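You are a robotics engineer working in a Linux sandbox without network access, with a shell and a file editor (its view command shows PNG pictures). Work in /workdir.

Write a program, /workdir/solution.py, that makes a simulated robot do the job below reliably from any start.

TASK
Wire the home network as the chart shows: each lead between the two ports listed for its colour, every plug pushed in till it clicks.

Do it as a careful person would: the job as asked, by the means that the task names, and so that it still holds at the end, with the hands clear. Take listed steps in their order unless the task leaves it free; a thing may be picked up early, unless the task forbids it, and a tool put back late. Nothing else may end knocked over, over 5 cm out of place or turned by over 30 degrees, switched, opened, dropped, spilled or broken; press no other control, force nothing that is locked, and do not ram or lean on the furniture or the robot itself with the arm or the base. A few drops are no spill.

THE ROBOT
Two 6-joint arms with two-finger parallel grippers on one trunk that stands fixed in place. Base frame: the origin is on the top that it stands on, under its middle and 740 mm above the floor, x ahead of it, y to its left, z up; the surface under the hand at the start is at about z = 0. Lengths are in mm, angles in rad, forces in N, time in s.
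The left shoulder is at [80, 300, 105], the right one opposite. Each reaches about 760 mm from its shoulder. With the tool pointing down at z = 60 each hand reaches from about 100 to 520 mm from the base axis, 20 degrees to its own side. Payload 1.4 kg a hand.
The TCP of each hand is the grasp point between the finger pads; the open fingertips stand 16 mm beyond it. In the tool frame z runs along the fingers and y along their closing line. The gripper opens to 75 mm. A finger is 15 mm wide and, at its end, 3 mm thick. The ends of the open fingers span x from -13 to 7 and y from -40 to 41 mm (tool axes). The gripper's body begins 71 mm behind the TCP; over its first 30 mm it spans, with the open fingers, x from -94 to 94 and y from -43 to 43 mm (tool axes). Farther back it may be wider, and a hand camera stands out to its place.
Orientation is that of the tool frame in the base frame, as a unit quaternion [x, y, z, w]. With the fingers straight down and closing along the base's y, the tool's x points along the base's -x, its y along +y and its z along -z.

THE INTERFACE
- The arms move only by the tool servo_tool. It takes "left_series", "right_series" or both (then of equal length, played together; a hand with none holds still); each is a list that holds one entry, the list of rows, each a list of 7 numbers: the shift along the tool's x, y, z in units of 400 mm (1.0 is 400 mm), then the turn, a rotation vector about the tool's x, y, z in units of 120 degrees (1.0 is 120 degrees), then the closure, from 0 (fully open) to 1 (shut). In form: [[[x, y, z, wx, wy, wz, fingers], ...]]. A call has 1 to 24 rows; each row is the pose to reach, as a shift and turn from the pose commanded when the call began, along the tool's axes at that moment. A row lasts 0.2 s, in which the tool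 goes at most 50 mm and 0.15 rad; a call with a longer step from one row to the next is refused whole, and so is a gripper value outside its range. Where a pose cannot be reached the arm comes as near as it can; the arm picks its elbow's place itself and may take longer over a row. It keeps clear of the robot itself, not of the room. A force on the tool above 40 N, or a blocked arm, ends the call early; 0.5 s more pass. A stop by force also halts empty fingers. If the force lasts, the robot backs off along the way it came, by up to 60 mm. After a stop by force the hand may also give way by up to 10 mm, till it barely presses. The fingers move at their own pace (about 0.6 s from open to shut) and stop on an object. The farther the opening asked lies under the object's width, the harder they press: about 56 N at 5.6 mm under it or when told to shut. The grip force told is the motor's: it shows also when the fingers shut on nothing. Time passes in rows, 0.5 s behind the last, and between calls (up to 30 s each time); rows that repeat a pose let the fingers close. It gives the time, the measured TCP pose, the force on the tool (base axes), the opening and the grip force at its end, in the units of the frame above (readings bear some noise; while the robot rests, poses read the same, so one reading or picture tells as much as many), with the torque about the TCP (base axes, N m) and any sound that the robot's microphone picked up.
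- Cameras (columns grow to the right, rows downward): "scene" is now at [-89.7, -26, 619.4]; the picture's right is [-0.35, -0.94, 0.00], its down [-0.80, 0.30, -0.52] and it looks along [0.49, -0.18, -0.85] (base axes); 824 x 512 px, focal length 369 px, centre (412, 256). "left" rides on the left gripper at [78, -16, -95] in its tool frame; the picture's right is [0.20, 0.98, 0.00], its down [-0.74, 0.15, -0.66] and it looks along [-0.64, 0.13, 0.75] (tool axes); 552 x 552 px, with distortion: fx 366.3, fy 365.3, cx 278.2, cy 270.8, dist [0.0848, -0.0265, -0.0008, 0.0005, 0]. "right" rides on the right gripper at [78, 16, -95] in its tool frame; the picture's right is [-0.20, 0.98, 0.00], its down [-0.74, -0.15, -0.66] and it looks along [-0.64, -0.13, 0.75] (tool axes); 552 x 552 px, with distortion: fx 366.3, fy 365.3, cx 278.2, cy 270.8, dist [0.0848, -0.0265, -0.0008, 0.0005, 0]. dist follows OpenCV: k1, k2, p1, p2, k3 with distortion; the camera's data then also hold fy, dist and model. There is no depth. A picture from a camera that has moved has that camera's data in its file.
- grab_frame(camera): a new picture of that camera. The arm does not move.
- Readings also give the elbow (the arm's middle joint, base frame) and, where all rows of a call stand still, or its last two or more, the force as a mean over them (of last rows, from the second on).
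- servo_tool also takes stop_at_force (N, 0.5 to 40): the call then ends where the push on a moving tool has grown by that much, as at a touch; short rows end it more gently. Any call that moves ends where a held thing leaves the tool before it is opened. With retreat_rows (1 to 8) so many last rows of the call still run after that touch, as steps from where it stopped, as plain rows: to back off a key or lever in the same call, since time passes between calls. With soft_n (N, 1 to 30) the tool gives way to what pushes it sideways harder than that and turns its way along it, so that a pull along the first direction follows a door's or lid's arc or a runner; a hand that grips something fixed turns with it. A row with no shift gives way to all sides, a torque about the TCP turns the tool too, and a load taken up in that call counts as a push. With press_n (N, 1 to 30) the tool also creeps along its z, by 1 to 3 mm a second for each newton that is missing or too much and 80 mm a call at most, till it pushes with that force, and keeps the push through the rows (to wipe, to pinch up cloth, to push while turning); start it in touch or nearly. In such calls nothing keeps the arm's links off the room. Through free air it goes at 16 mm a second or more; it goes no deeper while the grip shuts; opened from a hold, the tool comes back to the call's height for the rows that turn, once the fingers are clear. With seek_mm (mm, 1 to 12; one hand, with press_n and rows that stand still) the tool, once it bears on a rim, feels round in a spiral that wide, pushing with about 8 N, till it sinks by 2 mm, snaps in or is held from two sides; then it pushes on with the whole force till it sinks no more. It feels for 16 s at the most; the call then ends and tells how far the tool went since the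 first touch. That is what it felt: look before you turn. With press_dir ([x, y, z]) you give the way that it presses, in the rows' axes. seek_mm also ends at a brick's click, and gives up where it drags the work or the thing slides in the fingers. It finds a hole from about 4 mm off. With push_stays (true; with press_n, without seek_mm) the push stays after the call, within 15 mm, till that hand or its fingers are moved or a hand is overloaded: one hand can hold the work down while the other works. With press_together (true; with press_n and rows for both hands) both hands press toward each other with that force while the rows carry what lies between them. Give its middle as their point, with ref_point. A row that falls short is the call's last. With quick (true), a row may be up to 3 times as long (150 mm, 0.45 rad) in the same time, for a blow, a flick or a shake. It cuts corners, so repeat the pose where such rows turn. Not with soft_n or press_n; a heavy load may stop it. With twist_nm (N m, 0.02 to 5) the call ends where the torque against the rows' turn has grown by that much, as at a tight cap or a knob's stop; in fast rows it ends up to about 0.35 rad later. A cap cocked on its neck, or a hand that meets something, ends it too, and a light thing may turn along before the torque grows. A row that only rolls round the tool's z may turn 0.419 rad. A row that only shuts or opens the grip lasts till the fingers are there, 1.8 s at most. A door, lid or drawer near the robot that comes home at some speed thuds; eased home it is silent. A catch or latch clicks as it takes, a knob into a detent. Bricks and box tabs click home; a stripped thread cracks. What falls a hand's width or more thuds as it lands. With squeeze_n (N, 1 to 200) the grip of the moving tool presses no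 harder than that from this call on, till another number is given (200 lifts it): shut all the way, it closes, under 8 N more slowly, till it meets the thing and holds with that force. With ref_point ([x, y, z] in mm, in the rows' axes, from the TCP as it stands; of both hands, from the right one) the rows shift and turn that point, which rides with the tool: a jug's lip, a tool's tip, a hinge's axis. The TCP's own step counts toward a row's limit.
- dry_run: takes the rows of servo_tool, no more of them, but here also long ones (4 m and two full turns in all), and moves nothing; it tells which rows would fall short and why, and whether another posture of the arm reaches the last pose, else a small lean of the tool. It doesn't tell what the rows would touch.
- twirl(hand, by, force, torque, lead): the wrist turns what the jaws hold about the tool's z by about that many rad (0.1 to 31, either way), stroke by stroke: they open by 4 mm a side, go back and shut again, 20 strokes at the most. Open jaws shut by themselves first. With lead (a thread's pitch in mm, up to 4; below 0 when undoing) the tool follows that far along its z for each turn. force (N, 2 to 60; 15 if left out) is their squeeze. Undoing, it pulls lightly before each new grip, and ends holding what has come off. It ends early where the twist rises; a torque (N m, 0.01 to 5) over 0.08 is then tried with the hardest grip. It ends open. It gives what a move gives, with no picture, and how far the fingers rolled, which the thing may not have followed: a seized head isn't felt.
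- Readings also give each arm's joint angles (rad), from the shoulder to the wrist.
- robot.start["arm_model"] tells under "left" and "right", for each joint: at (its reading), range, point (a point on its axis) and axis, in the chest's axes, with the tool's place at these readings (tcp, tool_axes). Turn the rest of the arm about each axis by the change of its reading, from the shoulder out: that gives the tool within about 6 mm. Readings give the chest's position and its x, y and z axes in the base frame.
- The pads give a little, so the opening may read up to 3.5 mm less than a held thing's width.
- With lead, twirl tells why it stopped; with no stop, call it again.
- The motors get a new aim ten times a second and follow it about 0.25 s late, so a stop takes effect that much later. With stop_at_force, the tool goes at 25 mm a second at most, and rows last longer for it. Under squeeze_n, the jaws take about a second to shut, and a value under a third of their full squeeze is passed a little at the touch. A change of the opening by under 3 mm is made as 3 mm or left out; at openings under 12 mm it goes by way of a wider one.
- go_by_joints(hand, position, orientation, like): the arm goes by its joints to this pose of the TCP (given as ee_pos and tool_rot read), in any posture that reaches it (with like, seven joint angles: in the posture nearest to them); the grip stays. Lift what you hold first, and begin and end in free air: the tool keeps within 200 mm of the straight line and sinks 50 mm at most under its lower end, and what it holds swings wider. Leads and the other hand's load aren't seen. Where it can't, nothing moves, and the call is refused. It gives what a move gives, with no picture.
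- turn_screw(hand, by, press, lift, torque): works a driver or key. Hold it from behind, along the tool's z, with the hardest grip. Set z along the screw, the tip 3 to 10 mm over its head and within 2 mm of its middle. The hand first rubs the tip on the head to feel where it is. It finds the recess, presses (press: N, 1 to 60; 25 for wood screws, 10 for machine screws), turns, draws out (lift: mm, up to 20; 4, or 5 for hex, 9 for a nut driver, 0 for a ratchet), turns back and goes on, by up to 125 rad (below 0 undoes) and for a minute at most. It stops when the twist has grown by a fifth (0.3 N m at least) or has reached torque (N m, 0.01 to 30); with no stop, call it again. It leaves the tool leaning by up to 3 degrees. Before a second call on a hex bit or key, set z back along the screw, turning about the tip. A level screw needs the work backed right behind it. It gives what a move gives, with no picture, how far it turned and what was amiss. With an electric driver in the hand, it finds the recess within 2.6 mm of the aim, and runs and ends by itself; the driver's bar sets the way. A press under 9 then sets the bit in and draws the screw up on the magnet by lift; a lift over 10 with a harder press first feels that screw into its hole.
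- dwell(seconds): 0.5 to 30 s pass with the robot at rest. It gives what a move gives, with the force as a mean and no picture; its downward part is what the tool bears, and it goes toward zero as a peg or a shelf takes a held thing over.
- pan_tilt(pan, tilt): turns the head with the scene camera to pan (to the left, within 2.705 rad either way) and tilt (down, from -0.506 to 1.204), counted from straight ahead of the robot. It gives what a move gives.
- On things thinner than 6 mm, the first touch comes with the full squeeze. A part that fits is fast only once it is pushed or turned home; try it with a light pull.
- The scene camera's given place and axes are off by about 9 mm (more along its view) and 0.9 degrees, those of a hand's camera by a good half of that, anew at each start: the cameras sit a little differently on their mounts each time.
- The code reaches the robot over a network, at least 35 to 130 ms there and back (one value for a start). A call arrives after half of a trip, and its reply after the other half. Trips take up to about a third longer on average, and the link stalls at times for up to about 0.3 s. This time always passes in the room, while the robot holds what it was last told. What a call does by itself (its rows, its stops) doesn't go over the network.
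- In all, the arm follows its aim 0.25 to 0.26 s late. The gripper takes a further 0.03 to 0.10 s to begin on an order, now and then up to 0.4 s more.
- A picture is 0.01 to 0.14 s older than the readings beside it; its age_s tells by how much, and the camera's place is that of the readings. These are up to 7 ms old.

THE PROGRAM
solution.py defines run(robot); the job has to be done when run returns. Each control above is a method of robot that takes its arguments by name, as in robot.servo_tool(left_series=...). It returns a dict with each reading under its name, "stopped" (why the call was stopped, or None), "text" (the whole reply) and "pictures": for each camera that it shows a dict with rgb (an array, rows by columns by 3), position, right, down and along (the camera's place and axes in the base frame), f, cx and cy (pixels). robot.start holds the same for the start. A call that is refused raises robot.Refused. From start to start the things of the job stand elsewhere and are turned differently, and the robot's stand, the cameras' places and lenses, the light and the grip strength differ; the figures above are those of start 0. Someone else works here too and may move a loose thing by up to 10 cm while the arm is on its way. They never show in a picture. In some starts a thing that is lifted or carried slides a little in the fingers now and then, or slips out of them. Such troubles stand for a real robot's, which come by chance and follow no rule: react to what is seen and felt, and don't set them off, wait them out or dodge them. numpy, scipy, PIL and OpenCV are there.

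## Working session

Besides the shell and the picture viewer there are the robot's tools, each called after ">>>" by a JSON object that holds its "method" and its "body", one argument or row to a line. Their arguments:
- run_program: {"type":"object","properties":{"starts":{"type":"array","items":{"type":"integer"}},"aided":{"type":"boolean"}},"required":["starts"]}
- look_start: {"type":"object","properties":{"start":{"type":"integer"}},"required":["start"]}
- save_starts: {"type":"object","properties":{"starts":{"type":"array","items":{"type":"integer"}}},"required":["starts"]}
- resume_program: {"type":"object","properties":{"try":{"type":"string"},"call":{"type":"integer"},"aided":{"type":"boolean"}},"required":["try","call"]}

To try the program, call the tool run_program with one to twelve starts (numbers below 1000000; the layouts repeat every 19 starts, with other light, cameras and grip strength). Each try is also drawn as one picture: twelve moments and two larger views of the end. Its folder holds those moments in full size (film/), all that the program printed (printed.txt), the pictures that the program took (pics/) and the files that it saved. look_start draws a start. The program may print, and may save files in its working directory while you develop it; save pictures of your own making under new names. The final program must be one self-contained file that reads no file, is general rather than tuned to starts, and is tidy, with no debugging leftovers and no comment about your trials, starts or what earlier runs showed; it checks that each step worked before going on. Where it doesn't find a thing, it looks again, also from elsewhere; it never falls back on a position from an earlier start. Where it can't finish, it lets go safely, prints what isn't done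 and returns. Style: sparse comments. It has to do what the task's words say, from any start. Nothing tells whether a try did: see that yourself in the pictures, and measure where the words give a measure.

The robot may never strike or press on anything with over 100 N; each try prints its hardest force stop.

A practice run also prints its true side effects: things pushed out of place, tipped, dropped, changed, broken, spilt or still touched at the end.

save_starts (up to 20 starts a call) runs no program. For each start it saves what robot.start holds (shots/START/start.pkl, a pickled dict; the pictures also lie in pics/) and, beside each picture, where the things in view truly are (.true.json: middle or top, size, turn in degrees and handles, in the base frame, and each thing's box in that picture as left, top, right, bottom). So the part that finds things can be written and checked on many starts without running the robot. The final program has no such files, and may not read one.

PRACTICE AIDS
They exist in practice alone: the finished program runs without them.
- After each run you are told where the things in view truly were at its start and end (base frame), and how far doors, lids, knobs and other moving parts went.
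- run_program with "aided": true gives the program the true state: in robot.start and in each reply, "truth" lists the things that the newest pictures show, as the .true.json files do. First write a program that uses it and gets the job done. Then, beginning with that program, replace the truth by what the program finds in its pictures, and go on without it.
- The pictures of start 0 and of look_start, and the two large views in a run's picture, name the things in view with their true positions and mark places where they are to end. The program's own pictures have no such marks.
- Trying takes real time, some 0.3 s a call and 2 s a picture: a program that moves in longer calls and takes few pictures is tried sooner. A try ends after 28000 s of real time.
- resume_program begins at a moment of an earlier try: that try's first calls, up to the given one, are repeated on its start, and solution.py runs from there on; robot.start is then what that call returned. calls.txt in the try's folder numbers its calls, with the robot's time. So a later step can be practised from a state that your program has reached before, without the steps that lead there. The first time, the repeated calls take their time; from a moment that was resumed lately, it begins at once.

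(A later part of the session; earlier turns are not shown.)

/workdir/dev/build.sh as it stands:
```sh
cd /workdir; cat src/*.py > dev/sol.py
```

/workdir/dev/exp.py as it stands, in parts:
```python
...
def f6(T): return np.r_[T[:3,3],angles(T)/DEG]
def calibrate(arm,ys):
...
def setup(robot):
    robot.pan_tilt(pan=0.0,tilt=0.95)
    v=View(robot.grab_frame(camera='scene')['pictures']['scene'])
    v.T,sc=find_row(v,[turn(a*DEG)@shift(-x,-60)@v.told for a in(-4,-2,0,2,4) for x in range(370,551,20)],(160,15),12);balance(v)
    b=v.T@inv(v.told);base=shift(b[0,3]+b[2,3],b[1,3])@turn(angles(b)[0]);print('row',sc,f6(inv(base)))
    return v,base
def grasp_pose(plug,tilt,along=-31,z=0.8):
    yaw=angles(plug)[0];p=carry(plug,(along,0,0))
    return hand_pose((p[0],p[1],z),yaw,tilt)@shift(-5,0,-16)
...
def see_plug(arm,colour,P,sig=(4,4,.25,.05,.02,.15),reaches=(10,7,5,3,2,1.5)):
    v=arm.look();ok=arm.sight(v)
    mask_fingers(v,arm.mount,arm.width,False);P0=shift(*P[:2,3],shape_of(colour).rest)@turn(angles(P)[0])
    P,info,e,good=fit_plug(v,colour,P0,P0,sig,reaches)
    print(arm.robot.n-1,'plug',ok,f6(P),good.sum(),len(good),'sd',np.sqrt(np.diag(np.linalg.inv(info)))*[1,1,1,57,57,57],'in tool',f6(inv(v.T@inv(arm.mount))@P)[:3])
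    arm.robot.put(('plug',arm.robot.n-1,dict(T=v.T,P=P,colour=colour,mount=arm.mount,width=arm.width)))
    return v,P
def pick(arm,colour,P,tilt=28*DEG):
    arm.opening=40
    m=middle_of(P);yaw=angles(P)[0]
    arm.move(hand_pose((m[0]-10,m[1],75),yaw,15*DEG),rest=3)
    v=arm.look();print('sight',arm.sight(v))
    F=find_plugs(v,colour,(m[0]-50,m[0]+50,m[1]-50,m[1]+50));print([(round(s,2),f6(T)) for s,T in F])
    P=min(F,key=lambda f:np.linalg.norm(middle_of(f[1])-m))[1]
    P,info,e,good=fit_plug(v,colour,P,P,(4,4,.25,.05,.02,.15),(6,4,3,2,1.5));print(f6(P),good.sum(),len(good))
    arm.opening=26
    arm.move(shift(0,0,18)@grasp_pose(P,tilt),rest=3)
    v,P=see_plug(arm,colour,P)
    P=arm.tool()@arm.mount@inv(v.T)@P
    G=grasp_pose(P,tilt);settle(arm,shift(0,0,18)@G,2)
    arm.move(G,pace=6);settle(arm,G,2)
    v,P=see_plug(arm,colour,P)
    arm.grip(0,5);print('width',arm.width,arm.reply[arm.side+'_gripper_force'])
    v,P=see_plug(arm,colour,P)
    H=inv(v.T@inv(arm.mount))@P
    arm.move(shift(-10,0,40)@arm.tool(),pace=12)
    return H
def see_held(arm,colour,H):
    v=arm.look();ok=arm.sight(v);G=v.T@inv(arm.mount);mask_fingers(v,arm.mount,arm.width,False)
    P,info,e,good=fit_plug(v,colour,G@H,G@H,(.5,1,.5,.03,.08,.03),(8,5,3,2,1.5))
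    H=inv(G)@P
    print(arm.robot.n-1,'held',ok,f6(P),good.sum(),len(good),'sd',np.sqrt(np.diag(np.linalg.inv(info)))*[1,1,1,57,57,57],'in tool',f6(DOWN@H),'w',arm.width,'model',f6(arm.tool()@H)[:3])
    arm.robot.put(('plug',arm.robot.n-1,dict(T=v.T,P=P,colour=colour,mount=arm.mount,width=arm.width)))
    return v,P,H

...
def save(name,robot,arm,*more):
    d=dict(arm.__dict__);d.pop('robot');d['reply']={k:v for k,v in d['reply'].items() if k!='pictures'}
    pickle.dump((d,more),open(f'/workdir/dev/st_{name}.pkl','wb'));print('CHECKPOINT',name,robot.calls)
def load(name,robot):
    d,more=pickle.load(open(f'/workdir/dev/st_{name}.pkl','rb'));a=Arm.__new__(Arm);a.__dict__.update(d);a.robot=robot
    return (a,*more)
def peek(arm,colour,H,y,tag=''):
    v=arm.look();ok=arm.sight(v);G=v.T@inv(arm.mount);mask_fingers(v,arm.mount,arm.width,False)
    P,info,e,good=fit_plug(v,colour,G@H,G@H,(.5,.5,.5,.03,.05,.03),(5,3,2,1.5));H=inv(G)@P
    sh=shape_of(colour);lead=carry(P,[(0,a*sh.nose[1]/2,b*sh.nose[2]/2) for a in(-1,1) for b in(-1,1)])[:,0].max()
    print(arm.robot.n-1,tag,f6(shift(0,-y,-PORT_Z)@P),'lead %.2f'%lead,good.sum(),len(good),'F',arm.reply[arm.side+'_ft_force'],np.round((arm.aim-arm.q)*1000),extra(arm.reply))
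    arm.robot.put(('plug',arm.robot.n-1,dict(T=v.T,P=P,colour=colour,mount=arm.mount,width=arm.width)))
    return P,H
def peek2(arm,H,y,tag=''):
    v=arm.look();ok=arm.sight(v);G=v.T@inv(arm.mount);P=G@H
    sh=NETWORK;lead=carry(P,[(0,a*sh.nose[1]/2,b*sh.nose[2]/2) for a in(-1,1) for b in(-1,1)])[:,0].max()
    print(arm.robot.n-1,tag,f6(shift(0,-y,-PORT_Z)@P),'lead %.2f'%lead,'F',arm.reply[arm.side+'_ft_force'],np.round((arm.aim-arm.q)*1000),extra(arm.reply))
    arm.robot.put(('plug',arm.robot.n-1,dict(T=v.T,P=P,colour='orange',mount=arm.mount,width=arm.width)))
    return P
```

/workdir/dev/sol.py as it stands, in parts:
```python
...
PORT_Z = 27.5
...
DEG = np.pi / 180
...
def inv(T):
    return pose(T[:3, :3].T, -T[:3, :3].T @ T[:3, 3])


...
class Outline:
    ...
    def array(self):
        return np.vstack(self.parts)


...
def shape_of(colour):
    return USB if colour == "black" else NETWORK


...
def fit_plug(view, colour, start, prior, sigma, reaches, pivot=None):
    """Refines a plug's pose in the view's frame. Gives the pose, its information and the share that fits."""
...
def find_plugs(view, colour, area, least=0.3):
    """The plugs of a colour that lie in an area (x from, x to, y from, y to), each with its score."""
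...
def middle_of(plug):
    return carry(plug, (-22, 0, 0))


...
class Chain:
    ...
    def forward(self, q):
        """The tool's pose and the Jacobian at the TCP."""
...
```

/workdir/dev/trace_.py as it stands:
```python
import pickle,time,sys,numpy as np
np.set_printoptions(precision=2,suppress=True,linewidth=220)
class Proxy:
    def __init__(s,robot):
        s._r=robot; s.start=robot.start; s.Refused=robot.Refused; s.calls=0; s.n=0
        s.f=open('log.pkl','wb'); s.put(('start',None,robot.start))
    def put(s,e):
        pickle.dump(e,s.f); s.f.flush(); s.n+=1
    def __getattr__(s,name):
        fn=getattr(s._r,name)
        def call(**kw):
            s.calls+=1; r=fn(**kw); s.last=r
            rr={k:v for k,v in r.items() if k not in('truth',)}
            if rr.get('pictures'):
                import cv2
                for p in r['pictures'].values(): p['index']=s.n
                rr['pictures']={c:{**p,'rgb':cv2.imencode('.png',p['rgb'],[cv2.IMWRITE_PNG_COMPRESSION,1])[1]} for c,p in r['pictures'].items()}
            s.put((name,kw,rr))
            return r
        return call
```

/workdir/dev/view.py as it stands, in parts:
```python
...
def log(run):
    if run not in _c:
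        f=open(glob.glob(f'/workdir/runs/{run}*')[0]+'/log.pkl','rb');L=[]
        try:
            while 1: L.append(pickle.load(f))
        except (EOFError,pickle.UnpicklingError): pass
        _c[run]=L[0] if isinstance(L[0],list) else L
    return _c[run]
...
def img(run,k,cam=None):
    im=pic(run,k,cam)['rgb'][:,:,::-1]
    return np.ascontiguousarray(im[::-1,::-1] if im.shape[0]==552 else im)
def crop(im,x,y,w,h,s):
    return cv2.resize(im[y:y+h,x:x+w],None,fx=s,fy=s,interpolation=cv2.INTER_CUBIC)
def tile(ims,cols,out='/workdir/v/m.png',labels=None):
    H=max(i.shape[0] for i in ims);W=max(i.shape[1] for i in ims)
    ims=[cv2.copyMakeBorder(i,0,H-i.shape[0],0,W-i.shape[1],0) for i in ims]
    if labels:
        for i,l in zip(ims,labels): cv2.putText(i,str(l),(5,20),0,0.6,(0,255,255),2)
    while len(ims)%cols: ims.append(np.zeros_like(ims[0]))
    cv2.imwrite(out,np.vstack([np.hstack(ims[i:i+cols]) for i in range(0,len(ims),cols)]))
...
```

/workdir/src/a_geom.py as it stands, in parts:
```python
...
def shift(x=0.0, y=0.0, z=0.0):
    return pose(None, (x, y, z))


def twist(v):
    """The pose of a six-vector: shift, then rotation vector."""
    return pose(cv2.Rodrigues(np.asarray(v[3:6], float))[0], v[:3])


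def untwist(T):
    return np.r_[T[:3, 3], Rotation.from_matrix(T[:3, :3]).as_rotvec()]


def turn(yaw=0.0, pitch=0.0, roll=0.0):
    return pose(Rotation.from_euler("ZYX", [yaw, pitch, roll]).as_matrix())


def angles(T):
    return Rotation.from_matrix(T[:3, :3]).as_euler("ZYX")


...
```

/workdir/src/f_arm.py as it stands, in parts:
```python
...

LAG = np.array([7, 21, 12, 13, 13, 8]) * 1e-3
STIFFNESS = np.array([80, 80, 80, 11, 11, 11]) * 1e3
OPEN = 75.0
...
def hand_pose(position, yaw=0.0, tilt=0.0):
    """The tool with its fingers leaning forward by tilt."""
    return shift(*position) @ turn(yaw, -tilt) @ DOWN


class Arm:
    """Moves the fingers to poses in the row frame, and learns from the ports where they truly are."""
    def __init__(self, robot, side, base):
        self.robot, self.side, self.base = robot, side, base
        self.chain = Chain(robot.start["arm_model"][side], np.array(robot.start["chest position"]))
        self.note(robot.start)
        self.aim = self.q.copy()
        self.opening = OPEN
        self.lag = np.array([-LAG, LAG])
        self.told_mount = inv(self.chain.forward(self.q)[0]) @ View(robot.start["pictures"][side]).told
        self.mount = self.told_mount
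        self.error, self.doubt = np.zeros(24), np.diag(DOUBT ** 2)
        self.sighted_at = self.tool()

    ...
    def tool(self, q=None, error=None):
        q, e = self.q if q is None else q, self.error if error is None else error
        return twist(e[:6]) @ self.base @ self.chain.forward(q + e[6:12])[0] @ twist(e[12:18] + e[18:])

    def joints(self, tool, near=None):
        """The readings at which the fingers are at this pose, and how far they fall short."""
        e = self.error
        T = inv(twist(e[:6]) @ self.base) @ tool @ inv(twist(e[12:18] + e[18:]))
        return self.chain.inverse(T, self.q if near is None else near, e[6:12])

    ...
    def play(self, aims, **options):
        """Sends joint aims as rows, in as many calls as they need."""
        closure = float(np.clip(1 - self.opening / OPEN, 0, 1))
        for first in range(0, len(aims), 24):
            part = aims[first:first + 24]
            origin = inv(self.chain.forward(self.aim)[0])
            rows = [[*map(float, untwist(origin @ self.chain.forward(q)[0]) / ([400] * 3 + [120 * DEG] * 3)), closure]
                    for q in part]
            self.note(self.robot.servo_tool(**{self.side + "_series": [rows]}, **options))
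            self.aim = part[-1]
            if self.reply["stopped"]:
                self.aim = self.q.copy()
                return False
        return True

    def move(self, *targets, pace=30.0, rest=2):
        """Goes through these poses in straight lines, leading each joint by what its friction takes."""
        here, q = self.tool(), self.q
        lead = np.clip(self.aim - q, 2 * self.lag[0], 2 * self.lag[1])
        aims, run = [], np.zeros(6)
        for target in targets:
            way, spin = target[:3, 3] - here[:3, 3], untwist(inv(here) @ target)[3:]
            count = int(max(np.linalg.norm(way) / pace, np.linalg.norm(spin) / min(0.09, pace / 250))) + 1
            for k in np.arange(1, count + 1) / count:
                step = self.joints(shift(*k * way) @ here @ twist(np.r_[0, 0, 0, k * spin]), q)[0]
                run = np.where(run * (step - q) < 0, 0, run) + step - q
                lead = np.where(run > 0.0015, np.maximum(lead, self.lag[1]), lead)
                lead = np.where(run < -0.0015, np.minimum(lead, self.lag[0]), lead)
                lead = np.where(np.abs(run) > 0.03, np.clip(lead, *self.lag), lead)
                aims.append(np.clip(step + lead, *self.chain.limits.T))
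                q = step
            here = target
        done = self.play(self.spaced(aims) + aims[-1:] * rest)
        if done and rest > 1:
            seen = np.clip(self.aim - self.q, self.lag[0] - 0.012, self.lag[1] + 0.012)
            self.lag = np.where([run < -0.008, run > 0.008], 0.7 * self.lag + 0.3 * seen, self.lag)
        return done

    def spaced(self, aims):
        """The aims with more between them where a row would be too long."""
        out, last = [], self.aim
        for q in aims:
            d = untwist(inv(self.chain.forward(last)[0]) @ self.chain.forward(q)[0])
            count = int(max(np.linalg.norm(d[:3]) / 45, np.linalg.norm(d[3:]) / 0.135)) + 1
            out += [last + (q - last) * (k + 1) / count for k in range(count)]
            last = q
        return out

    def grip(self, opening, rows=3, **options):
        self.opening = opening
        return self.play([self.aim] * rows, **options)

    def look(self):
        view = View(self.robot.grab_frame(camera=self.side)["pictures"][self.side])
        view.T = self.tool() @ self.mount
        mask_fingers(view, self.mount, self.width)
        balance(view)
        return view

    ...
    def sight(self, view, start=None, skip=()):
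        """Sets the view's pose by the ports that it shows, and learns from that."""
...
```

```bash
cd /workdir; python3 - <<'E'
s=open('src/f_arm.py').read()
s=s.replace("LAG = np.array([7, 21, 12, 13, 13, 8]) * 1e-3\n","""# How far friction and weight hold each joint off its aim, and the joints' springs (N mm a rad).
LAG = np.array([6.5, 17, 16, 15, 15, 14]) * 1e-3
SAG = np.array([0, 2.5, 2.5, 0, 0, 0]) * 1e-3
SHAKE = LAG * [1, 1, -1, -1, 1, 1]
""")
s=s.replace("        self.lag = np.array([-LAG, LAG])\n","")
a=s.index("    def move(");b=s.index("    def spaced(")
s=s[:a]+'''    def move(self, *targets, pace=30.0, rest=2, settle=False):
        """Goes through these poses in straight lines, leading each joint by what its friction takes.

        To settle, a fading shake lets the joints slip to the middle of their friction's band.
        """
        here, q = self.tool(), self.q
        lead = np.clip(self.aim - q + SAG, -LAG, LAG)
        aims, run = [], np.zeros(6)
        for target in targets:
            way, spin = target[:3, 3] - here[:3, 3], untwist(inv(here) @ target)[3:]
            count = int(max(np.linalg.norm(way) / pace, np.linalg.norm(spin) / min(0.09, pace / 250))) + 1
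            for k in np.arange(1, count + 1) / count:
                step = self.joints(shift(*k * way) @ here @ twist(np.r_[0, 0, 0, k * spin]), q)[0]
                run = np.where(run * (step - q) < 0, 0, run) + step - q
                lead = np.where(np.abs(run) > 0.002, np.sign(run) * LAG, lead)
                aims.append(np.clip(step + lead - SAG, *self.chain.limits.T))
                q = step
            here = target
        if settle:
            aims += [q - SAG + SHAKE * a * (-1) ** k for k, a in enumerate(np.linspace(1.9, 0.7, 10))] + [q - SAG]
        else:
            aims += aims[-1:] * rest
        return self.play(self.spaced(aims))

    def pushing(self, goal, held, force):
        """The joint aims at which a held plug at goal pushes straight ahead with this force."""
        q = self.joints(goal @ inv(held))[0]
        T, J = self.chain.forward(q + self.error[6:12])
        way, lever = T[:3, :3] @ held[:3, 0], T[:3, :3] @ held[:3, 3]
        return q - SAG + J.T @ np.r_[way, np.cross(lever, way)] * force / STIFFNESS

'''+s[b:]
s=s.replace("""            self.aim = part[-1]
""","""            self.aim = part[-1]
            self.heard += str(self.reply.get("heard", ""))
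""").replace("        self.opening = OPEN\n","        self.opening, self.heard = OPEN, \"\"\n")
open('src/f_arm.py','w').write(s)
E
sh dev/build.sh
cat > dev/exp2.py <<'E'
from exp import *
def pick(arm,colour,m,yaw=0,tilt=28*DEG,along=-31,P=None):
    arm.opening=40;sh=shape_of(colour)
    arm.move(hand_pose((m[0]-10,m[1],75),yaw,15*DEG),rest=2)
    v=arm.look();print('sight',arm.sight(v))
    if P is None:
        F=find_plugs(v,colour,(m[0]-50,m[0]+50,m[1]-50,m[1]+50));print([(round(s,2),f6(T)) for s,T in F])
        P=min(F,key=lambda f:np.linalg.norm(middle_of(f[1])[:2]-m[:2]))[1]
    P,info,e,good=fit_plug(v,colour,P,P,(4,4,.25,.05,.02,.15),(6,4,3,2,1.5));print(f6(P),good.sum(),len(good))
    arm.robot.put(('plug',arm.robot.n-1,dict(T=v.T,P=P,colour=colour,mount=arm.mount,width=arm.width)))
    arm.opening=26
    arm.move(shift(0,0,18)@grasp_pose(P,tilt,along),settle=True)
    v,P=see_plug(arm,colour,P)
    P=arm.tool()@arm.mount@inv(v.T)@P
    G=grasp_pose(P,tilt,along,0)
    if abs((inv(G)@arm.tool())[1,3])>2: arm.move(shift(0,0,18)@G,settle=True)
    arm.move(G,pace=6);print('down err',untwist(inv(G)@arm.tool())*[1,1,1,57,57,57],arm.tool()[2,3]-G[2,3])
    arm.grip(0,5);print('width',arm.width,arm.reply[arm.side+'_gripper_force'])
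    v,P=see_plug(arm,colour,P)
    return inv(v.T@inv(arm.mount))@P
def at(arm,H,y): return f6(shift(0,-y,-PORT_Z)@arm.tool()@H)
def insert(arm,colour,H,y,off=(0,0),only=False):
    arm.move(shift(-8,y,PORT_Z)@inv(H),pace=15,settle=True)
    v,P,H=see_held(arm,colour,H)
    for k in range(4):
        oy,oz=off if k==0 else (0,0)
        g=shift(2,y+oy,PORT_Z+.5+oz);rows=[]
        a0=arm.aim
        for i in range(18):
            r=2.0*min(i/12,1)*(i>3);ph=i*0.7
            rows.append(arm.pushing(shift(min(-6+3*i,2),y+oy+r*np.cos(ph),PORT_Z+.5+oz+r*np.sin(ph)),H,min(0.2*i,2))+SHAKE*1.5*(-1)**i)
        rows+=[arm.pushing(g,H,4)+SHAKE*1.2*(-1)**i for i in range(4)]+[arm.pushing(g,H,5)]
        arm.play(arm.spaced(rows));p=at(arm,H,y);print(' search',k,off,p,arm.reply[arm.side+'_ft_force'])
        if p[0]>2.5:break
        peek2(arm,H,y,'missed')
        arm.move(shift(-8,y,PORT_Z)@inv(H),pace=6,rest=0)
    if only:return H
    arm.heard=''
    for F0,F1 in ((8,14),(16,20),(22,24),(26,28),(29,30)):
        p=at(arm,H,y);g=shift(min(p[0]+1,12),y,PORT_Z+.5)
        rows=[arm.pushing(g@turn(2*DEG*np.cos(i*np.pi/2),2*DEG*np.sin(i*np.pi/2)),H,F) for i,F in enumerate(np.linspace(F0,F1,9))]+[arm.pushing(g,H,F1)]
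        ok=arm.play(arm.spaced(rows));print(' push',F1,at(arm,H,y),arm.reply[arm.side+'_ft_force'],np.round((arm.aim-arm.q)*1000),arm.heard,arm.reply['stopped'])
        if arm.heard or not ok:break
    arm.play(arm.spaced([arm.pushing(shift(12.5,y,PORT_Z+.5),H,0)+SHAKE*a for a in(1.5,-1.2,.9,0)]))
    peek2(arm,H,y,'home')
    arm.grip(24,3)
    arm.move(shift(-6,0,45)@arm.tool(),pace=12);arm.look()
    return H
E
cat > solution.py <<'E'
import sys
sys.path.insert(0,'/workdir/dev')
from exp2 import *
def run(robot):
    robot=Proxy(robot)
    v,base=setup(robot)
    arm=Arm(robot,'left',base)
    calibrate(arm,[(-70,230,110,0,20),(-50,120,90,10,25),(-60,30,80,-10,28),(-40,180,75,0,28)])
    F=find_plugs(v,'red',(-300,0,-500,400));print([(round(s,2),f6(T)) for s,T in F])
    P=min(F,key=lambda f:f[1][1,3])[1]
    H=pick(arm,'red',middle_of(P),angles(P)[0])
    save('b',robot,arm,H,base)
    P=arm.tool()@H;x,y=P[:2,3]
    def go(x,y,z,yaw=0):
        arm.move(shift(x,y,z)@turn(yaw*DEG)@inv(H),pace=15);robot.grab_frame(camera='scene')
    go(x,y,25);go(x,y-50,25);go(x-90,y-50,25);go(x-90,y-50,70);go(x-90,y-50,130);go(x-90,y-50,220);go(x-90,y-50,25);go(x-90,y+50,25);go(x,y,25);go(x,y,8)
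    arm.grip(26);arm.move(shift(-10,0,80)@arm.tool());arm.look();robot.grab_frame(camera='scene')
E
```

```text
(no output)
```

>>> {"method": "run_program", "body": {
  "starts": [0]
}}

```text
start 0: the program ran to its end; ended at 49 s after 41 calls; force stops 0; side effects: none; picture: runs/018_start0/film.png
truly, at the start (base frame, mm): red patch lead middle [334.0, 148.0, 3.0]; red plug middle [429.0, 173.0, 6.0], turned -87.0 degrees; red plug middle [431.0, 133.0, 6.0], turned -87.0 degrees; yellow patch lead middle [327.0, 272.0, 3.0]; yellow plug middle [419.0, 305.0, 6.0], turned -83.0 degrees; yellow plug middle [424.0, 265.0, 6.0], turned -83.0 degrees; green patch lead middle [349.0, -147.0, 3.0]; green plug middle [441.0, -82.0, 6.0], turned -65.0 degrees; green plug middle [458.0, -118.0, 6.0], turned -65.0 degrees; orange patch lead middle [284.0, 70.0, 3.0]; orange plug middle [396.0, 84.0, 6.0], turned -93.0 degrees; orange plug middle [394.0, 44.0, 6.0], turned -93.0 degrees; blue patch lead middle [275.0, 3.0, 3.0]; blue plug middle [388.0, 8.0, 6.0], turned -98.0 degrees; blue plug middle [383.0, -32.0, 6.0], turned -98.0 degrees; pink patch lead middle [210.0, -282.0, 3.0]
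truly, at the end (base frame, mm): red patch lead middle [341.0, 146.0, 6.0]; red plug middle [431.0, 125.0, 6.0], turned -114.0 degrees; red plug middle [435.0, 133.0, 19.0], turned -89.0 degrees; yellow patch lead middle [327.0, 272.0, 3.0]; yellow plug middle [419.0, 305.0, 6.0], turned -83.0 degrees; yellow plug middle [424.0, 265.0, 6.0], turned -83.0 degrees; green patch lead middle [349.0, -147.0, 3.0]; green plug middle [441.0, -82.0, 6.0], turned -65.0 degrees; green plug middle [458.0, -118.0, 6.0], turned -65.0 degrees; orange patch lead middle [284.0, 70.0, 3.0]; orange plug middle [396.0, 84.0, 6.0], turned -93.0 degrees; orange plug middle [394.0, 44.0, 6.0], turned -93.0 degrees; blue patch lead middle [275.0, 3.0, 3.0]; blue plug middle [388.0, 8.0, 6.0], turned -98.0 degrees; blue plug middle [383.0, -32.0, 6.0], turned -98.0 degrees; pink patch lead middle [210.0, -282.0, 3.0]
row 0.6790744 [504.33   1.27   0.     0.38   0.     0.  ]
mount [ 3.   -0.56  3.77  0.63  0.58  0.04] 0.9166666666666666 [ 76.05 -18.83 -92.49]
agree 0.7621837
0 True 0.7616554 [-11.38   8.18   2.14   0.01   0.56  -4.22]
agree 0.8025051
1 True 0.80207396 [ 3.57 -1.54 -1.29  0.19 -0.05  0.09]
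2 True 0.786451 [ 1.37  1.23  0.24 -0.28  0.   -0.01]
3 True 0.7688313 [ 0.41 -1.33 -0.08  0.09  0.07  0.17]
err [6.89 2.87 0.93] [ 0.04  0.03 -0.42 -1.19  0.57 -0.8   0.61 -0.41  3.21] [ 0.14  0.07 -0.24]
[(np.float32(0.96), array([-34.28, 141.45,   6.  ,   4.5 ,   0.  ,   0.  ])), (np.float32(0.94), array([-35.73, 181.3 ,   6.  ,   3.  ,   0.  ,   0.  ]))]
sight True
[(np.float32(1.0), array([-35.51, 182.85,   6.  ,   3.69,   0.  ,   0.  ])), (np.float32(1.0), array([-33.44, 141.45,   6.  ,   2.52,   0.  ,   0.  ]))]
[-35.13 141.34   6.18   2.68  -0.57   0.46] 59 59
15 plug True [-35.15 141.29   5.99   2.47  -0.29   0.35] 45 51 sd [0.42 0.08 0.22 0.69 0.36 0.22] in tool [-20.62  -0.24  40.1 ]
down err [ 0.19  0.84 -1.3  -0.31  0.58  0.33] 1.0583666234744378
width 12.9 56.1
19 plug True [-34.95 140.39   6.28   1.84  -0.84   1.57] 28 29 sd [0.59 0.11 0.22 1.07 0.4  0.25] in tool [-24.48  -0.07  26.31]
CHECKPOINT b 17
```

```bash
cd /workdir/dev; python3 - <<'E'
from view import *
L=log('018');ks=[k for k,e in enumerate(L) if k>20 and e[0]=='grab_frame']
ims=[crop(img('018',k),230,120,240,200,1.7) if img('018',k).shape[0]!=552 else cv2.resize(img('018',k),(340,340)) for k in ks]
tile(ims,4,labels=ks)
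E
```

```text
(no output)
```

View /workdir/v/m.png

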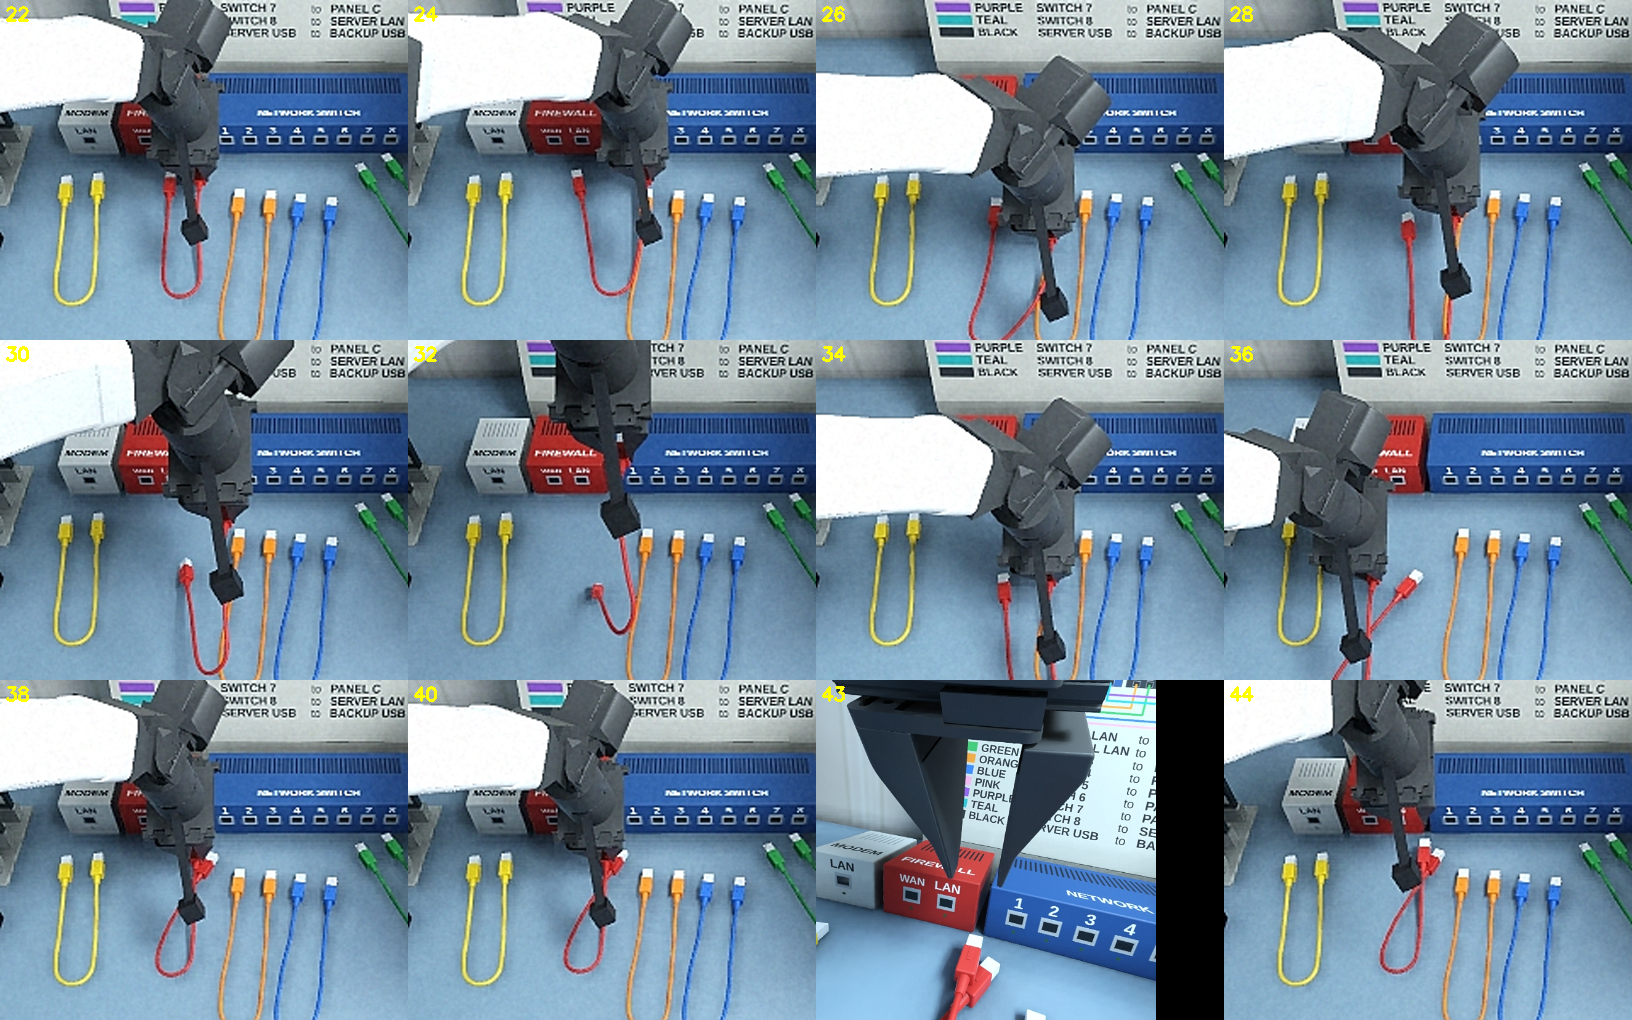

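```bash
cd /workdir/dev; cat > reach.py <<'E'
from exp import *
st=pickle.load(open('/workdir/shots/0/start.pkl','rb'))
class R: start=st
arm=Arm(R,'left',np.eye(4));print(arm.chain.limits.T)
def test(x,y,z,yaw,tilt,roll=0):
    T=shift(x,y,z)@turn(yaw*DEG,0,roll*DEG)@hand_pose((-34,0,11),0,tilt*DEG)
    q,s=arm.joints(T,arm.chain.at);m=np.minimum(q-arm.chain.limits[:,0],arm.chain.limits[:,1]-q)
    return q,s,m
for z,yaw,tilt in ((27,0,28),(27,0,36),(6,-30,28),(6,30,28),(6,0,15),(130,0,28)):
    print('z',z,'yaw',yaw,'tilt',tilt)
    ys=list(range(-300,601,50));print('    ',' '.join('%4d'%y for y in ys))
    for x in (520,470,420,370,320,270,220,170):
        row=[]
        for y in ys:
            q,s,m=test(x,y,z,yaw,tilt)
            row.append('  j%d'%(m.argmin()+1) if s>.5 or m.min()<.03 else '   .')
        print(x,'',' '.join(row))
for y in (-200,-150,-100,-50,0,100,300):
    print(y,test(420,y,27,0,28)[0],test(517,y,27,0,28)[0])
E
python3 reach.py; python3 - <<'E'
import pickle,numpy as np
r=pickle.load(open('/workdir/dev/rows.pkl','rb'));print(type(r));
try:
    for k in r: print(k,np.round(np.linalg.inv(r[k])[:2,3]) if np.ndim(r[k])==2 else r[k])
except Exception as e: print(e)
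E
```

```text
[[-2.58 -1.54  0.03 -1.54  0.03 -2.06]
 [ 3.02  2.06  3.05  1.54  3.11  2.06]]
z 27 yaw 0 tilt 28
     -300 -250 -200 -150 -100  -50    0   50  100  150  200  250  300  350  400  450  500  550  600
520    j3   j4   j4   j4   j4    .    .    .    .    .    .    .    .    .    .    .    .    .    .
470    j4   j4   j4   j4    .    .    .    .    .    .    .    .    .    .    .    .    .    .    .
420    j3   j3   j3   j4    .    .    .    .    .    .    .    .    .    .    .    .    .    .    .
370    j3   j3   j4    .    .    .    .    .    .    .    .    .    .    .    .    .    .    .    .
320    j4   j4   j4    .    .    .    .    .    .    .    .    .    .    .    .    .    .    .    .
270    j4   j4   j4    .    .    .    .    .    .    .    .    .    .    .    .    .    .    .    .
220    j4   j4    .    .    .    .    .    .    .    .    .    .    .    .    .    .    .    .    .
170    j4   j3    .    .    .    .    .    .    .    .    .    .    .    .    .    .    .    .    .
z 27 yaw 0 tilt 36
     -300 -250 -200 -150 -100  -50    0   50  100  150  200  250  300  350  400  450  500  550  600
520    j3   j3   j3   j3    .    .    .    .    .    .    .    .    .    .    .    .    .    .    .
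470    j3   j3   j3   j3    .    .    .    .    .    .    .    .    .    .    .    .    .    .    .
420    j3   j3   j3    .    .    .    .    .    .    .    .    .    .    .    .    .    .    .    .
370    j3   j3   j3    .    .    .    .    .    .    .    .    .    .    .    .    .    .    .    .
320    j4   j4    .    .    .    .    .    .    .    .    .    .    .    .    .    .    .    .    .
270    j4   j4    .    .    .    .    .    .    .    .    .    .    .    .    .    .    .    .    .
220    j3   j4    .    .    .    .    .    .    .    .    .    .    .    .    .    .    .    .    .
170    j4   j4    .    .    .    .    .    .    .    .    .    .    .    .    .    .    .    .    .
z 6 yaw -30 tilt 28
     -300 -250 -200 -150 -100  -50    0   50  100  150  200  250  300  350  400  450  500  550  600
520    j3   j3   j3   j3    .    .    .    .    .    .    .    .    .    .    .    .    .    .    .
470    j3   j3   j3    .    .    .    .    .    .    .    .    .    .    .    .    .    .    .    .
420    j3   j3   j3    .    .    .    .    .    .    .    .    .    .    .    .    .    .    .    .
370    j3   j3    .    .    .    .    .    .    .    .    .    .    .    .    .    .    .    .    .
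320    j3   j3    .    .    .    .    .    .    .    .    .    .    .    .    .    .    .    .    .
270    j4    .    .    .    .    .    .    .    .    .    .    .    .    .    .    .    .    .    .
220    j4    .    .    .    .    .    .    .    .    .    .    .    .    .    .    .    .    .    .
170    j3    .    .    .    .    .    .    .    .    .    .    .    .    .    .    .    .    .    .
z 6 yaw 30 tilt 28
     -300 -250 -200 -150 -100  -50    0   50  100  150  200  250  300  350  400  450  500  550  600
520    j4   j4   j4   j4   j4   j4    .    .    .    .    .    .    .    .    .    .    .    .    .
470    j4   j4   j4   j4   j4    .    .    .    .    .    .    .    .    .    .    .    .    .    .
420    j3   j4   j4   j4   j3    .    .    .    .    .    .    .    .    .    .    .    .    .    .
370    j4   j4   j4   j4    .    .    .    .    .    .    .    .    .    .    .    .    .    .    .
320    j4   j4   j4   j4    .    .    .    .    .    .    .    .    .    .    .    .    .    .    .
270    j6   j4   j4   j4    .    .    .    .    .    .    .    .    .    .    .    .    .    .    .
220    j6   j4   j4   j4    .    .    .    .    .    .    .    .    .    .    .    .    .    .    .
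170    j4   j4   j6   j4   j6    .    .    .    .    .    .    .    .    .    .    .    .    .    .
z 6 yaw 0 tilt 15
     -300 -250 -200 -150 -100  -50    0   50  100  150  200  250  300  350  400  450  500  550  600
520    j3   j3   j3   j3   j4   j4    .    .    .    .    .    .    .    .    .    .    .    .    .
470    j4   j4   j4   j4   j4    .    .    .    .    .    .    .    .    .    .    .    .    .    .
420    j4   j4   j4   j4    .    .    .    .    .    .    .    .    .    .    .    .    .    .    .
370    j3   j4   j3   j4    .    .    .    .    .    .    .    .    .    .    .    .    .    .    .
320    j4   j4   j4    .    .    .    .    .    .    .    .    .    .    .    .    .    .    .    .
270    j4   j4   j4    .    .    .    .    .    .    .    .    .    .    .    .    .    .    .    .
220    j4   j4   j4    .    .    .    .    .    .    .    .    .    .    .    .    .    .    .    .
170    j4   j4    .    .    .    .    .    .    .    .    .    .    .    .    .    .    .    .    .
z 130 yaw 0 tilt 28
     -300 -250 -200 -150 -100  -50    0   50  100  150  200  250  300  350  400  450  500  550  600
520    j3   j3   j3   j4   j4   j4   j4    .    .    .    .    .    .    .    .    .    .    .   j4
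470    j4   j4   j4   j4   j4   j4    .    .    .    .    .    .    .    .    .    .    .    .    .
420    j4   j4   j4   j4   j4    .    .    .    .    .    .    .    .    .    .    .    .    .    .
370    j4   j4   j4   j3    .    .    .    .    .    .    .    .    .    .    .    .    .    .    .
320    j3   j3   j3   j4    .    .    .    .    .    .    .    .    .    .    .    .    .    .    .
270    j4   j4   j4   j4    .    .    .    .    .    .    .    .    .    .    .    .    .    .    .
220    j4   j4   j4   j4    .    .    .    .    .    .    .    .    .    .    .    .    .    .    .
170    j4   j4   j4   j4    .    .    .    .    .    .    .    .    .    .    .    .    .    .    .
-200 [1.05 1.36 0.03 1.46 1.99 0.99] [0.92 1.19 0.43 1.16 1.95 0.84]
-150 [1.   1.27 0.18 1.41 1.98 0.94] [0.86 1.17 0.43 1.17 1.94 0.8 ]
-100 [0.95 0.85 0.98 1.02 1.96 0.89] [0.81 1.15 0.43 1.19 1.92 0.74]
-50 [0.88 0.65 1.32 0.85 1.94 0.82] [0.74 0.99 0.72 1.06 1.89 0.68]
0 [0.81 0.49 1.57 0.73 1.92 0.75] [0.66 0.79 1.09 0.86 1.86 0.6 ]
100 [0.61 0.24 1.92 0.56 1.84 0.55] [0.48 0.54 1.51 0.65 1.79 0.43]
300 [ 0.   -0.    2.21  0.44  1.57  0.  ] [0.   0.35 1.79 0.51 1.57 0.  ]
<class 'dict'>
0 (array([[ 9.99971891e-01, -7.20388392e-03,  2.07885998e-03,
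         5.04100250e+02],
       [ 7.21490495e-03,  9.99959695e-01, -5.34359056e-03,
        -2.11224949e+00],
       [-2.04028159e-03,  5.35843913e-03,  9.99983562e-01,
        -6.57465588e+00],
       [ 0.00000000e+00,  0.00000000e+00,  0.00000000e+00,
         1.00000000e+00]]), array([[-3.53581223e-01, -7.96775290e-01,  4.90030055e-01,
        -5.95233072e+02],
       [-9.35393855e-01,  2.98757751e-01, -1.89161683e-01,
        -1.62548725e+01],
       [ 4.31907779e-03, -5.25255122e-01, -8.50933842e-01,
         6.24857585e+02],
       [ 0.00000000e+00,  0.00000000e+00,  0.00000000e+00,
         1.00000000e+00]]))
1 (array([[ 9.99693571e-01, -9.13012513e-03,  2.30088128e-02,
         4.07051573e+02],
       [ 8.90575732e-03,  9.99911976e-01,  9.83506308e-03,
         4.23221316e+01],
       [-2.30965828e-02, -9.62713842e-03,  9.99686884e-01,
         3.79346870e+00],
       [ 0.00000000e+00,  0.00000000e+00,  0.00000000e+00,
         1.00000000e+00]]), array([[-1.69002983e-01, -8.43309160e-01,  5.10164339e-01,
        -5.09649966e+02],
       [-9.85524495e-01,  1.51623686e-01, -7.58401412e-02,
        -5.53029017e+01],
       [-1.33963119e-02, -5.15596663e-01, -8.56726689e-01,
         6.01391255e+02],
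       [ 0.00000000e+00,  0.00000000e+00,  0.00000000e+00,
         1.00000000e+00]]))
2 (array([[ 9.99972839e-01,  6.30346095e-04,  7.34326760e-03,
         4.45118731e+02],
       [-5.05689866e-04,  9.99855955e-01, -1.69650860e-02,
         1.06756255e+02],
       [-7.35290371e-03,  1.69609118e-02,  9.99829117e-01,
        -1.25666959e+01],
       [ 0.00000000e+00,  0.00000000e+00,  0.00000000e+00,
         1.00000000e+00]]), array([[-1.97993683e-01, -8.68214323e-01,  4.54975153e-01,
        -5.41750261e+02],
       [-9.80085982e-01,  1.68170687e-01, -1.05593972e-01,
        -1.10250380e+02],
       [ 1.51647147e-02, -4.66821710e-01, -8.84221422e-01,
         6.24559932e+02],
       [ 0.00000000e+00,  0.00000000e+00,  0.00000000e+00,
         1.00000000e+00]]))
3 (array([[ 9.99941365e-01,  6.72058036e-03,  8.49113729e-03,
         5.02910321e+02],
       [-6.66852520e-03,  9.99958890e-01, -6.14403864e-03,
         3.90341210e+01],
       [-8.53207973e-03,  6.08705503e-03,  9.99945074e-01,
        -8.91567005e+00],
       [ 0.00000000e+00,  0.00000000e+00,  0.00000000e+00,
         1.00000000e+00]]), array([[-1.66401242e-01, -7.81085482e-01,  6.01843914e-01,
        -5.87148585e+02],
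       [-9.86047411e-01,  1.28964623e-01, -1.05255063e-01,
        -5.32719807e+01],
       [ 4.59662810e-03, -6.10961207e-01, -7.91647191e-01,
         6.31465025e+02],
       [ 0.00000000e+00,  0.00000000e+00,  0.00000000e+00,
         1.00000000e+00]]))
4 (array([[ 9.99802705e-01,  8.01752762e-03,  1.81733613e-02,
         4.09780248e+02],
       [-8.20655644e-03,  9.99912753e-01,  1.03508207e-02,
         1.45881794e+02],
       [-1.80887877e-02, -1.04979192e-02,  9.99781271e-01,
        -9.01494394e+00],
       [ 0.00000000e+00,  0.00000000e+00,  0.00000000e+00,
         1.00000000e+00]]), array([[ 3.46160836e-01, -8.13720335e-01,  4.66938853e-01,
        -5.12785635e+02],
       [-9.38168307e-01, -2.98332650e-01,  1.75607110e-01,
        -1.32360927e+02],
       [-3.59197090e-03, -4.98855537e-01, -8.66677709e-01,
         6.14384143e+02],
       [ 0.00000000e+00,  0.00000000e+00,  0.00000000e+00,
         1.00000000e+00]]))
5 (array([[ 9.99963594e-01, -7.44498875e-03, -4.16931731e-03,
         4.34284999e+02],
       [ 7.48226248e-03,  9.99931533e-01,  8.99693127e-03,
         4.53638279e+01],
       [ 4.10204979e-03, -9.02779966e-03,  9.99950835e-01,
         3.40083824e+00],
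       [ 0.00000000e+00,  0.00000000e+00,  0.00000000e+00,
         1.00000000e+00]]), array([[-2.88026241e-03, -8.30302654e-01,  5.57305309e-01,
        -5.13661771e+02],
       [-9.99955107e-01,  7.42229075e-03,  5.89015491e-03,
        -4.68136016e+01],
       [-9.02709330e-03, -5.57263324e-01, -8.30286757e-01,
         6.21314151e+02],
       [ 0.00000000e+00,  0.00000000e+00,  0.00000000e+00,
         1.00000000e+00]]))
6 (array([[ 9.99987872e-01,  3.76631128e-03,  3.17355752e-03,
         4.40805564e+02],
       [-3.74454760e-03,  9.99969623e-01, -6.83607722e-03,
         1.35054883e+02],
       [-3.19920791e-03,  6.82411078e-03,  9.99971598e-01,
         9.41519301e+00],
       [ 0.00000000e+00,  0.00000000e+00,  0.00000000e+00,
         1.00000000e+00]]), array([[ 2.26855322e-01, -7.77421023e-01,  5.86645733e-01,
        -5.22736816e+02],
       [-9.73900691e-01, -1.85627394e-01,  1.30613610e-01,
        -1.14601253e+02],
       [ 7.35575225e-03, -6.00965078e-01, -7.99241433e-01,
         6.16512025e+02],
       [ 0.00000000e+00,  0.00000000e+00,  0.00000000e+00,
         1.00000000e+00]]))
7 (array([[ 9.99818245e-01,  2.81539445e-03,  1.88560538e-02,
         4.34315915e+02],
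       [-2.52471881e-03,  9.99877892e-01, -1.54216116e-02,
         4.73837267e+01],
       [-1.88971693e-02,  1.53712024e-02,  9.99703268e-01,
        -4.72039165e+00],
       [ 0.00000000e+00,  0.00000000e+00,  0.00000000e+00,
         1.00000000e+00]]), array([[-1.31713125e-01, -7.68377879e-01,  6.26296326e-01,
        -5.23743161e+02],
       [-9.91206115e-01,  9.39720580e-02, -9.31648510e-02,
        -5.01832162e+01],
       [ 1.27314560e-02, -6.33059782e-01, -7.73998206e-01,
         6.24379779e+02],
       [ 0.00000000e+00,  0.00000000e+00,  0.00000000e+00,
         1.00000000e+00]]))
8 (array([[ 9.99876739e-01,  7.94678735e-03,  1.35408572e-02,
         4.89687865e+02],
       [-7.70768398e-03,  9.99815055e-01, -1.76195418e-02,
         1.13034194e+02],
       [-1.36783716e-02,  1.75130014e-02,  9.99753068e-01,
         2.04707669e+01],
       [ 0.00000000e+00,  0.00000000e+00,  0.00000000e+00,
         1.00000000e+00]]), array([[-1.74606844e-01, -7.66809860e-01,  6.17669077e-01,
        -5.75247087e+02],
       [-9.84526381e-01,  1.26508597e-01, -1.21257495e-01,
        -1.21975758e+02],
       [ 1.48409940e-02, -6.29283889e-01, -7.77033803e-01,
         6.02445714e+02],
       [ 0.00000000e+00,  0.00000000e+00,  0.00000000e+00,
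         1.00000000e+00]]))
9 (array([[ 9.99916781e-01, -2.58116578e-03, -1.26399915e-02,
         4.53254310e+02],
       [ 2.79883274e-03,  9.99847580e-01,  1.72331965e-02,
         3.31691995e+01],
       [ 1.25935832e-02, -1.72671396e-02,  9.99771598e-01,
        -1.43756209e-01],
       [ 0.00000000e+00,  0.00000000e+00,  0.00000000e+00,
         1.00000000e+00]]), array([[-1.24141965e-01, -7.84503450e-01,  6.07571485e-01,
        -5.22506843e+02],
       [-9.92142135e-01,  1.07751449e-01, -6.35893756e-02,
        -5.27589118e+01],
       [-1.55806232e-02, -6.10691381e-01, -7.91715405e-01,
         6.35058043e+02],
       [ 0.00000000e+00,  0.00000000e+00,  0.00000000e+00,
         1.00000000e+00]]))
10 (array([[ 9.99965189e-01, -4.75931479e-03, -6.85348670e-03,
         4.56690673e+02],
       [ 4.69525614e-03,  9.99945425e-01, -9.33282021e-03,
         4.66924298e+01],
       [ 6.89753050e-03,  9.30031645e-03,  9.99932962e-01,
        -1.35260090e+01],
       [ 0.00000000e+00,  0.00000000e+00,  0.00000000e+00,
         1.00000000e+00]]), array([[ 3.58771178e-03, -8.25231812e-01,  5.64782777e-01,
        -5.33391929e+02],
       [-9.99950457e-01, -8.20468150e-03, -5.63620257e-03,
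        -3.75040229e+01],
       [ 9.28503646e-03, -5.64734575e-01, -8.25220363e-01,
         6.41396893e+02],
       [ 0.00000000e+00,  0.00000000e+00,  0.00000000e+00,
         1.00000000e+00]]))
11 (array([[ 9.99871671e-01, -3.41549508e-03,  1.56517308e-02,
         4.91893149e+02],
       [ 3.38609004e-03,  9.99992453e-01,  1.90482449e-03,
         9.90193393e+01],
       [-1.56581186e-02, -1.85158187e-03,  9.99875690e-01,
         2.29890902e+00],
       [ 0.00000000e+00,  0.00000000e+00,  0.00000000e+00,
         1.00000000e+00]]), array([[ 1.13714872e-01, -8.33163047e-01,  5.41210000e-01,
        -5.86599463e+02],
       [-9.93513425e-01, -9.53371631e-02,  6.19830572e-02,
        -8.92930610e+01],
       [-4.45667770e-05, -5.44747796e-01, -8.38599926e-01,
         6.08626372e+02],
       [ 0.00000000e+00,  0.00000000e+00,  0.00000000e+00,
         1.00000000e+00]]))
12 (array([[ 9.99769659e-01, -7.92232754e-03,  1.99465547e-02,
         5.05314920e+02],
       [ 7.66566422e-03,  9.99887262e-01,  1.29112963e-02,
         8.51344046e+01],
       [-2.00465935e-02, -1.27554187e-02,  9.99717677e-01,
        -1.43421324e+01],
       [ 0.00000000e+00,  0.00000000e+00,  0.00000000e+00,
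         1.00000000e+00]]), array([[ 1.19673910e-01, -7.53983305e-01,  6.45900403e-01,
        -5.94778474e+02],
       [-9.92759863e-01, -8.41335414e-02,  8.57286489e-02,
        -7.80450849e+01],
       [-1.02960817e-02, -6.51483479e-01, -7.58592953e-01,
         6.32101809e+02],
       [ 0.00000000e+00,  0.00000000e+00,  0.00000000e+00,
         1.00000000e+00]]))
13 (array([[ 9.99877532e-01, -1.46972566e-02,  5.37696883e-03,
         4.56635433e+02],
       [ 1.46828743e-02,  9.99888543e-01,  2.70457678e-03,
         5.31967055e+01],
       [-5.41611939e-03, -2.62529620e-03,  9.99981887e-01,
         1.22375420e+00],
       [ 0.00000000e+00,  0.00000000e+00,  0.00000000e+00,
         1.00000000e+00]]), array([[-2.07383256e-01, -7.59808003e-01,  6.16185024e-01,
        -5.38791202e+02],
       [-9.78252729e-01,  1.63462586e-01, -1.27677649e-01,
        -6.31833848e+01],
       [-3.71269754e-03, -6.29262887e-01, -7.77183656e-01,
         6.25103536e+02],
       [ 0.00000000e+00,  0.00000000e+00,  0.00000000e+00,
         1.00000000e+00]]))
14 (array([[ 9.99668837e-01, -2.37524691e-02,  9.90138842e-03,
         4.83515943e+02],
       [ 2.37558731e-02,  9.99717764e-01, -2.26310743e-04,
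         5.84328308e+01],
       [-9.89321845e-03,  4.61451924e-04,  9.99950954e-01,
         4.32700701e+00],
       [ 0.00000000e+00,  0.00000000e+00,  0.00000000e+00,
         1.00000000e+00]]), array([[-1.60167980e-01, -8.23101563e-01,  5.44839458e-01,
        -5.74969444e+02],
       [-9.87089135e-01,  1.34186045e-01, -8.74593943e-02,
        -5.51511425e+01],
       [-1.12188805e-03, -5.51813304e-01, -8.33966917e-01,
         6.11340128e+02],
       [ 0.00000000e+00,  0.00000000e+00,  0.00000000e+00,
         1.00000000e+00]]))
15 (array([[ 9.99943063e-01, -1.04555199e-02,  2.13379882e-03,
         4.93256218e+02],
       [ 1.04687978e-02,  9.99925295e-01, -6.30940534e-03,
         1.06056453e+01],
       [-2.06767130e-03,  6.33138441e-03,  9.99977819e-01,
        -3.35654718e+00],
       [ 0.00000000e+00,  0.00000000e+00,  0.00000000e+00,
         1.00000000e+00]]), array([[-2.06118469e-01, -8.26450248e-01,  5.23922861e-01,
        -5.80280002e+02],
       [-9.78510027e-01,  1.70924061e-01, -1.15339034e-01,
        -1.55033003e+01],
       [ 5.77095056e-03, -5.36437278e-01, -8.43920460e-01,
         6.22668688e+02],
       [ 0.00000000e+00,  0.00000000e+00,  0.00000000e+00,
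         1.00000000e+00]]))
16 (array([[ 9.99756744e-01,  8.80231206e-03,  2.02230477e-02,
         4.92724708e+02],
       [-8.59983519e-03,  9.99912240e-01, -1.00774298e-02,
         5.77549249e+01],
       [-2.03099776e-02,  9.90106353e-03,  9.99744704e-01,
        -1.14310844e+00],
       [ 0.00000000e+00,  0.00000000e+00,  0.00000000e+00,
         1.00000000e+00]]), array([[-6.47767371e-02, -7.89330568e-01,  6.10541751e-01,
        -5.83680731e+02],
       [-9.97862919e-01,  4.59771629e-02, -4.64294602e-02,
        -6.25685947e+01],
       [ 8.57721467e-03, -6.12244523e-01, -7.90621955e-01,
         6.16365417e+02],
       [ 0.00000000e+00,  0.00000000e+00,  0.00000000e+00,
         1.00000000e+00]]))
17 (array([[ 9.99991923e-01,  1.57381465e-03,  3.69819116e-03,
         4.48574600e+02],
       [-1.63227155e-03,  9.99872931e-01,  1.58573997e-02,
         3.89679352e+01],
       [-3.67276463e-03, -1.58633081e-02,  9.99867424e-01,
        -8.49258756e+00],
       [ 0.00000000e+00,  0.00000000e+00,  0.00000000e+00,
         1.00000000e+00]]), array([[-9.07005858e-03, -8.65007409e-01,  5.01677104e-01,
        -5.37904280e+02],
       [-9.99832176e-01,  1.58308851e-02,  9.21966830e-03,
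        -5.04346741e+01],
       [-1.59170740e-02, -5.01509288e-01, -8.65005827e-01,
         6.23199552e+02],
       [ 0.00000000e+00,  0.00000000e+00,  0.00000000e+00,
         1.00000000e+00]]))
18 (array([[ 9.99999550e-01, -9.31938193e-04, -1.79206214e-04,
         4.94157445e+02],
       [ 9.32115249e-04,  9.99999075e-01,  9.90467789e-04,
         9.76838036e+01],
       [ 1.78282993e-04, -9.90634384e-04,  9.99999493e-01,
         7.59038851e+00],
       [ 0.00000000e+00,  0.00000000e+00,  0.00000000e+00,
         1.00000000e+00]]), array([[ 1.20537929e-01, -7.86570021e-01,  6.05622167e-01,
        -5.72128328e+02],
       [-9.92708212e-01, -9.48890847e-02,  7.43402152e-02,
        -8.77650071e+01],
       [-1.00685148e-03, -6.10166914e-01, -7.92272253e-01,
         6.20324983e+02],
       [ 0.00000000e+00,  0.00000000e+00,  0.00000000e+00,
         1.00000000e+00]]))
```

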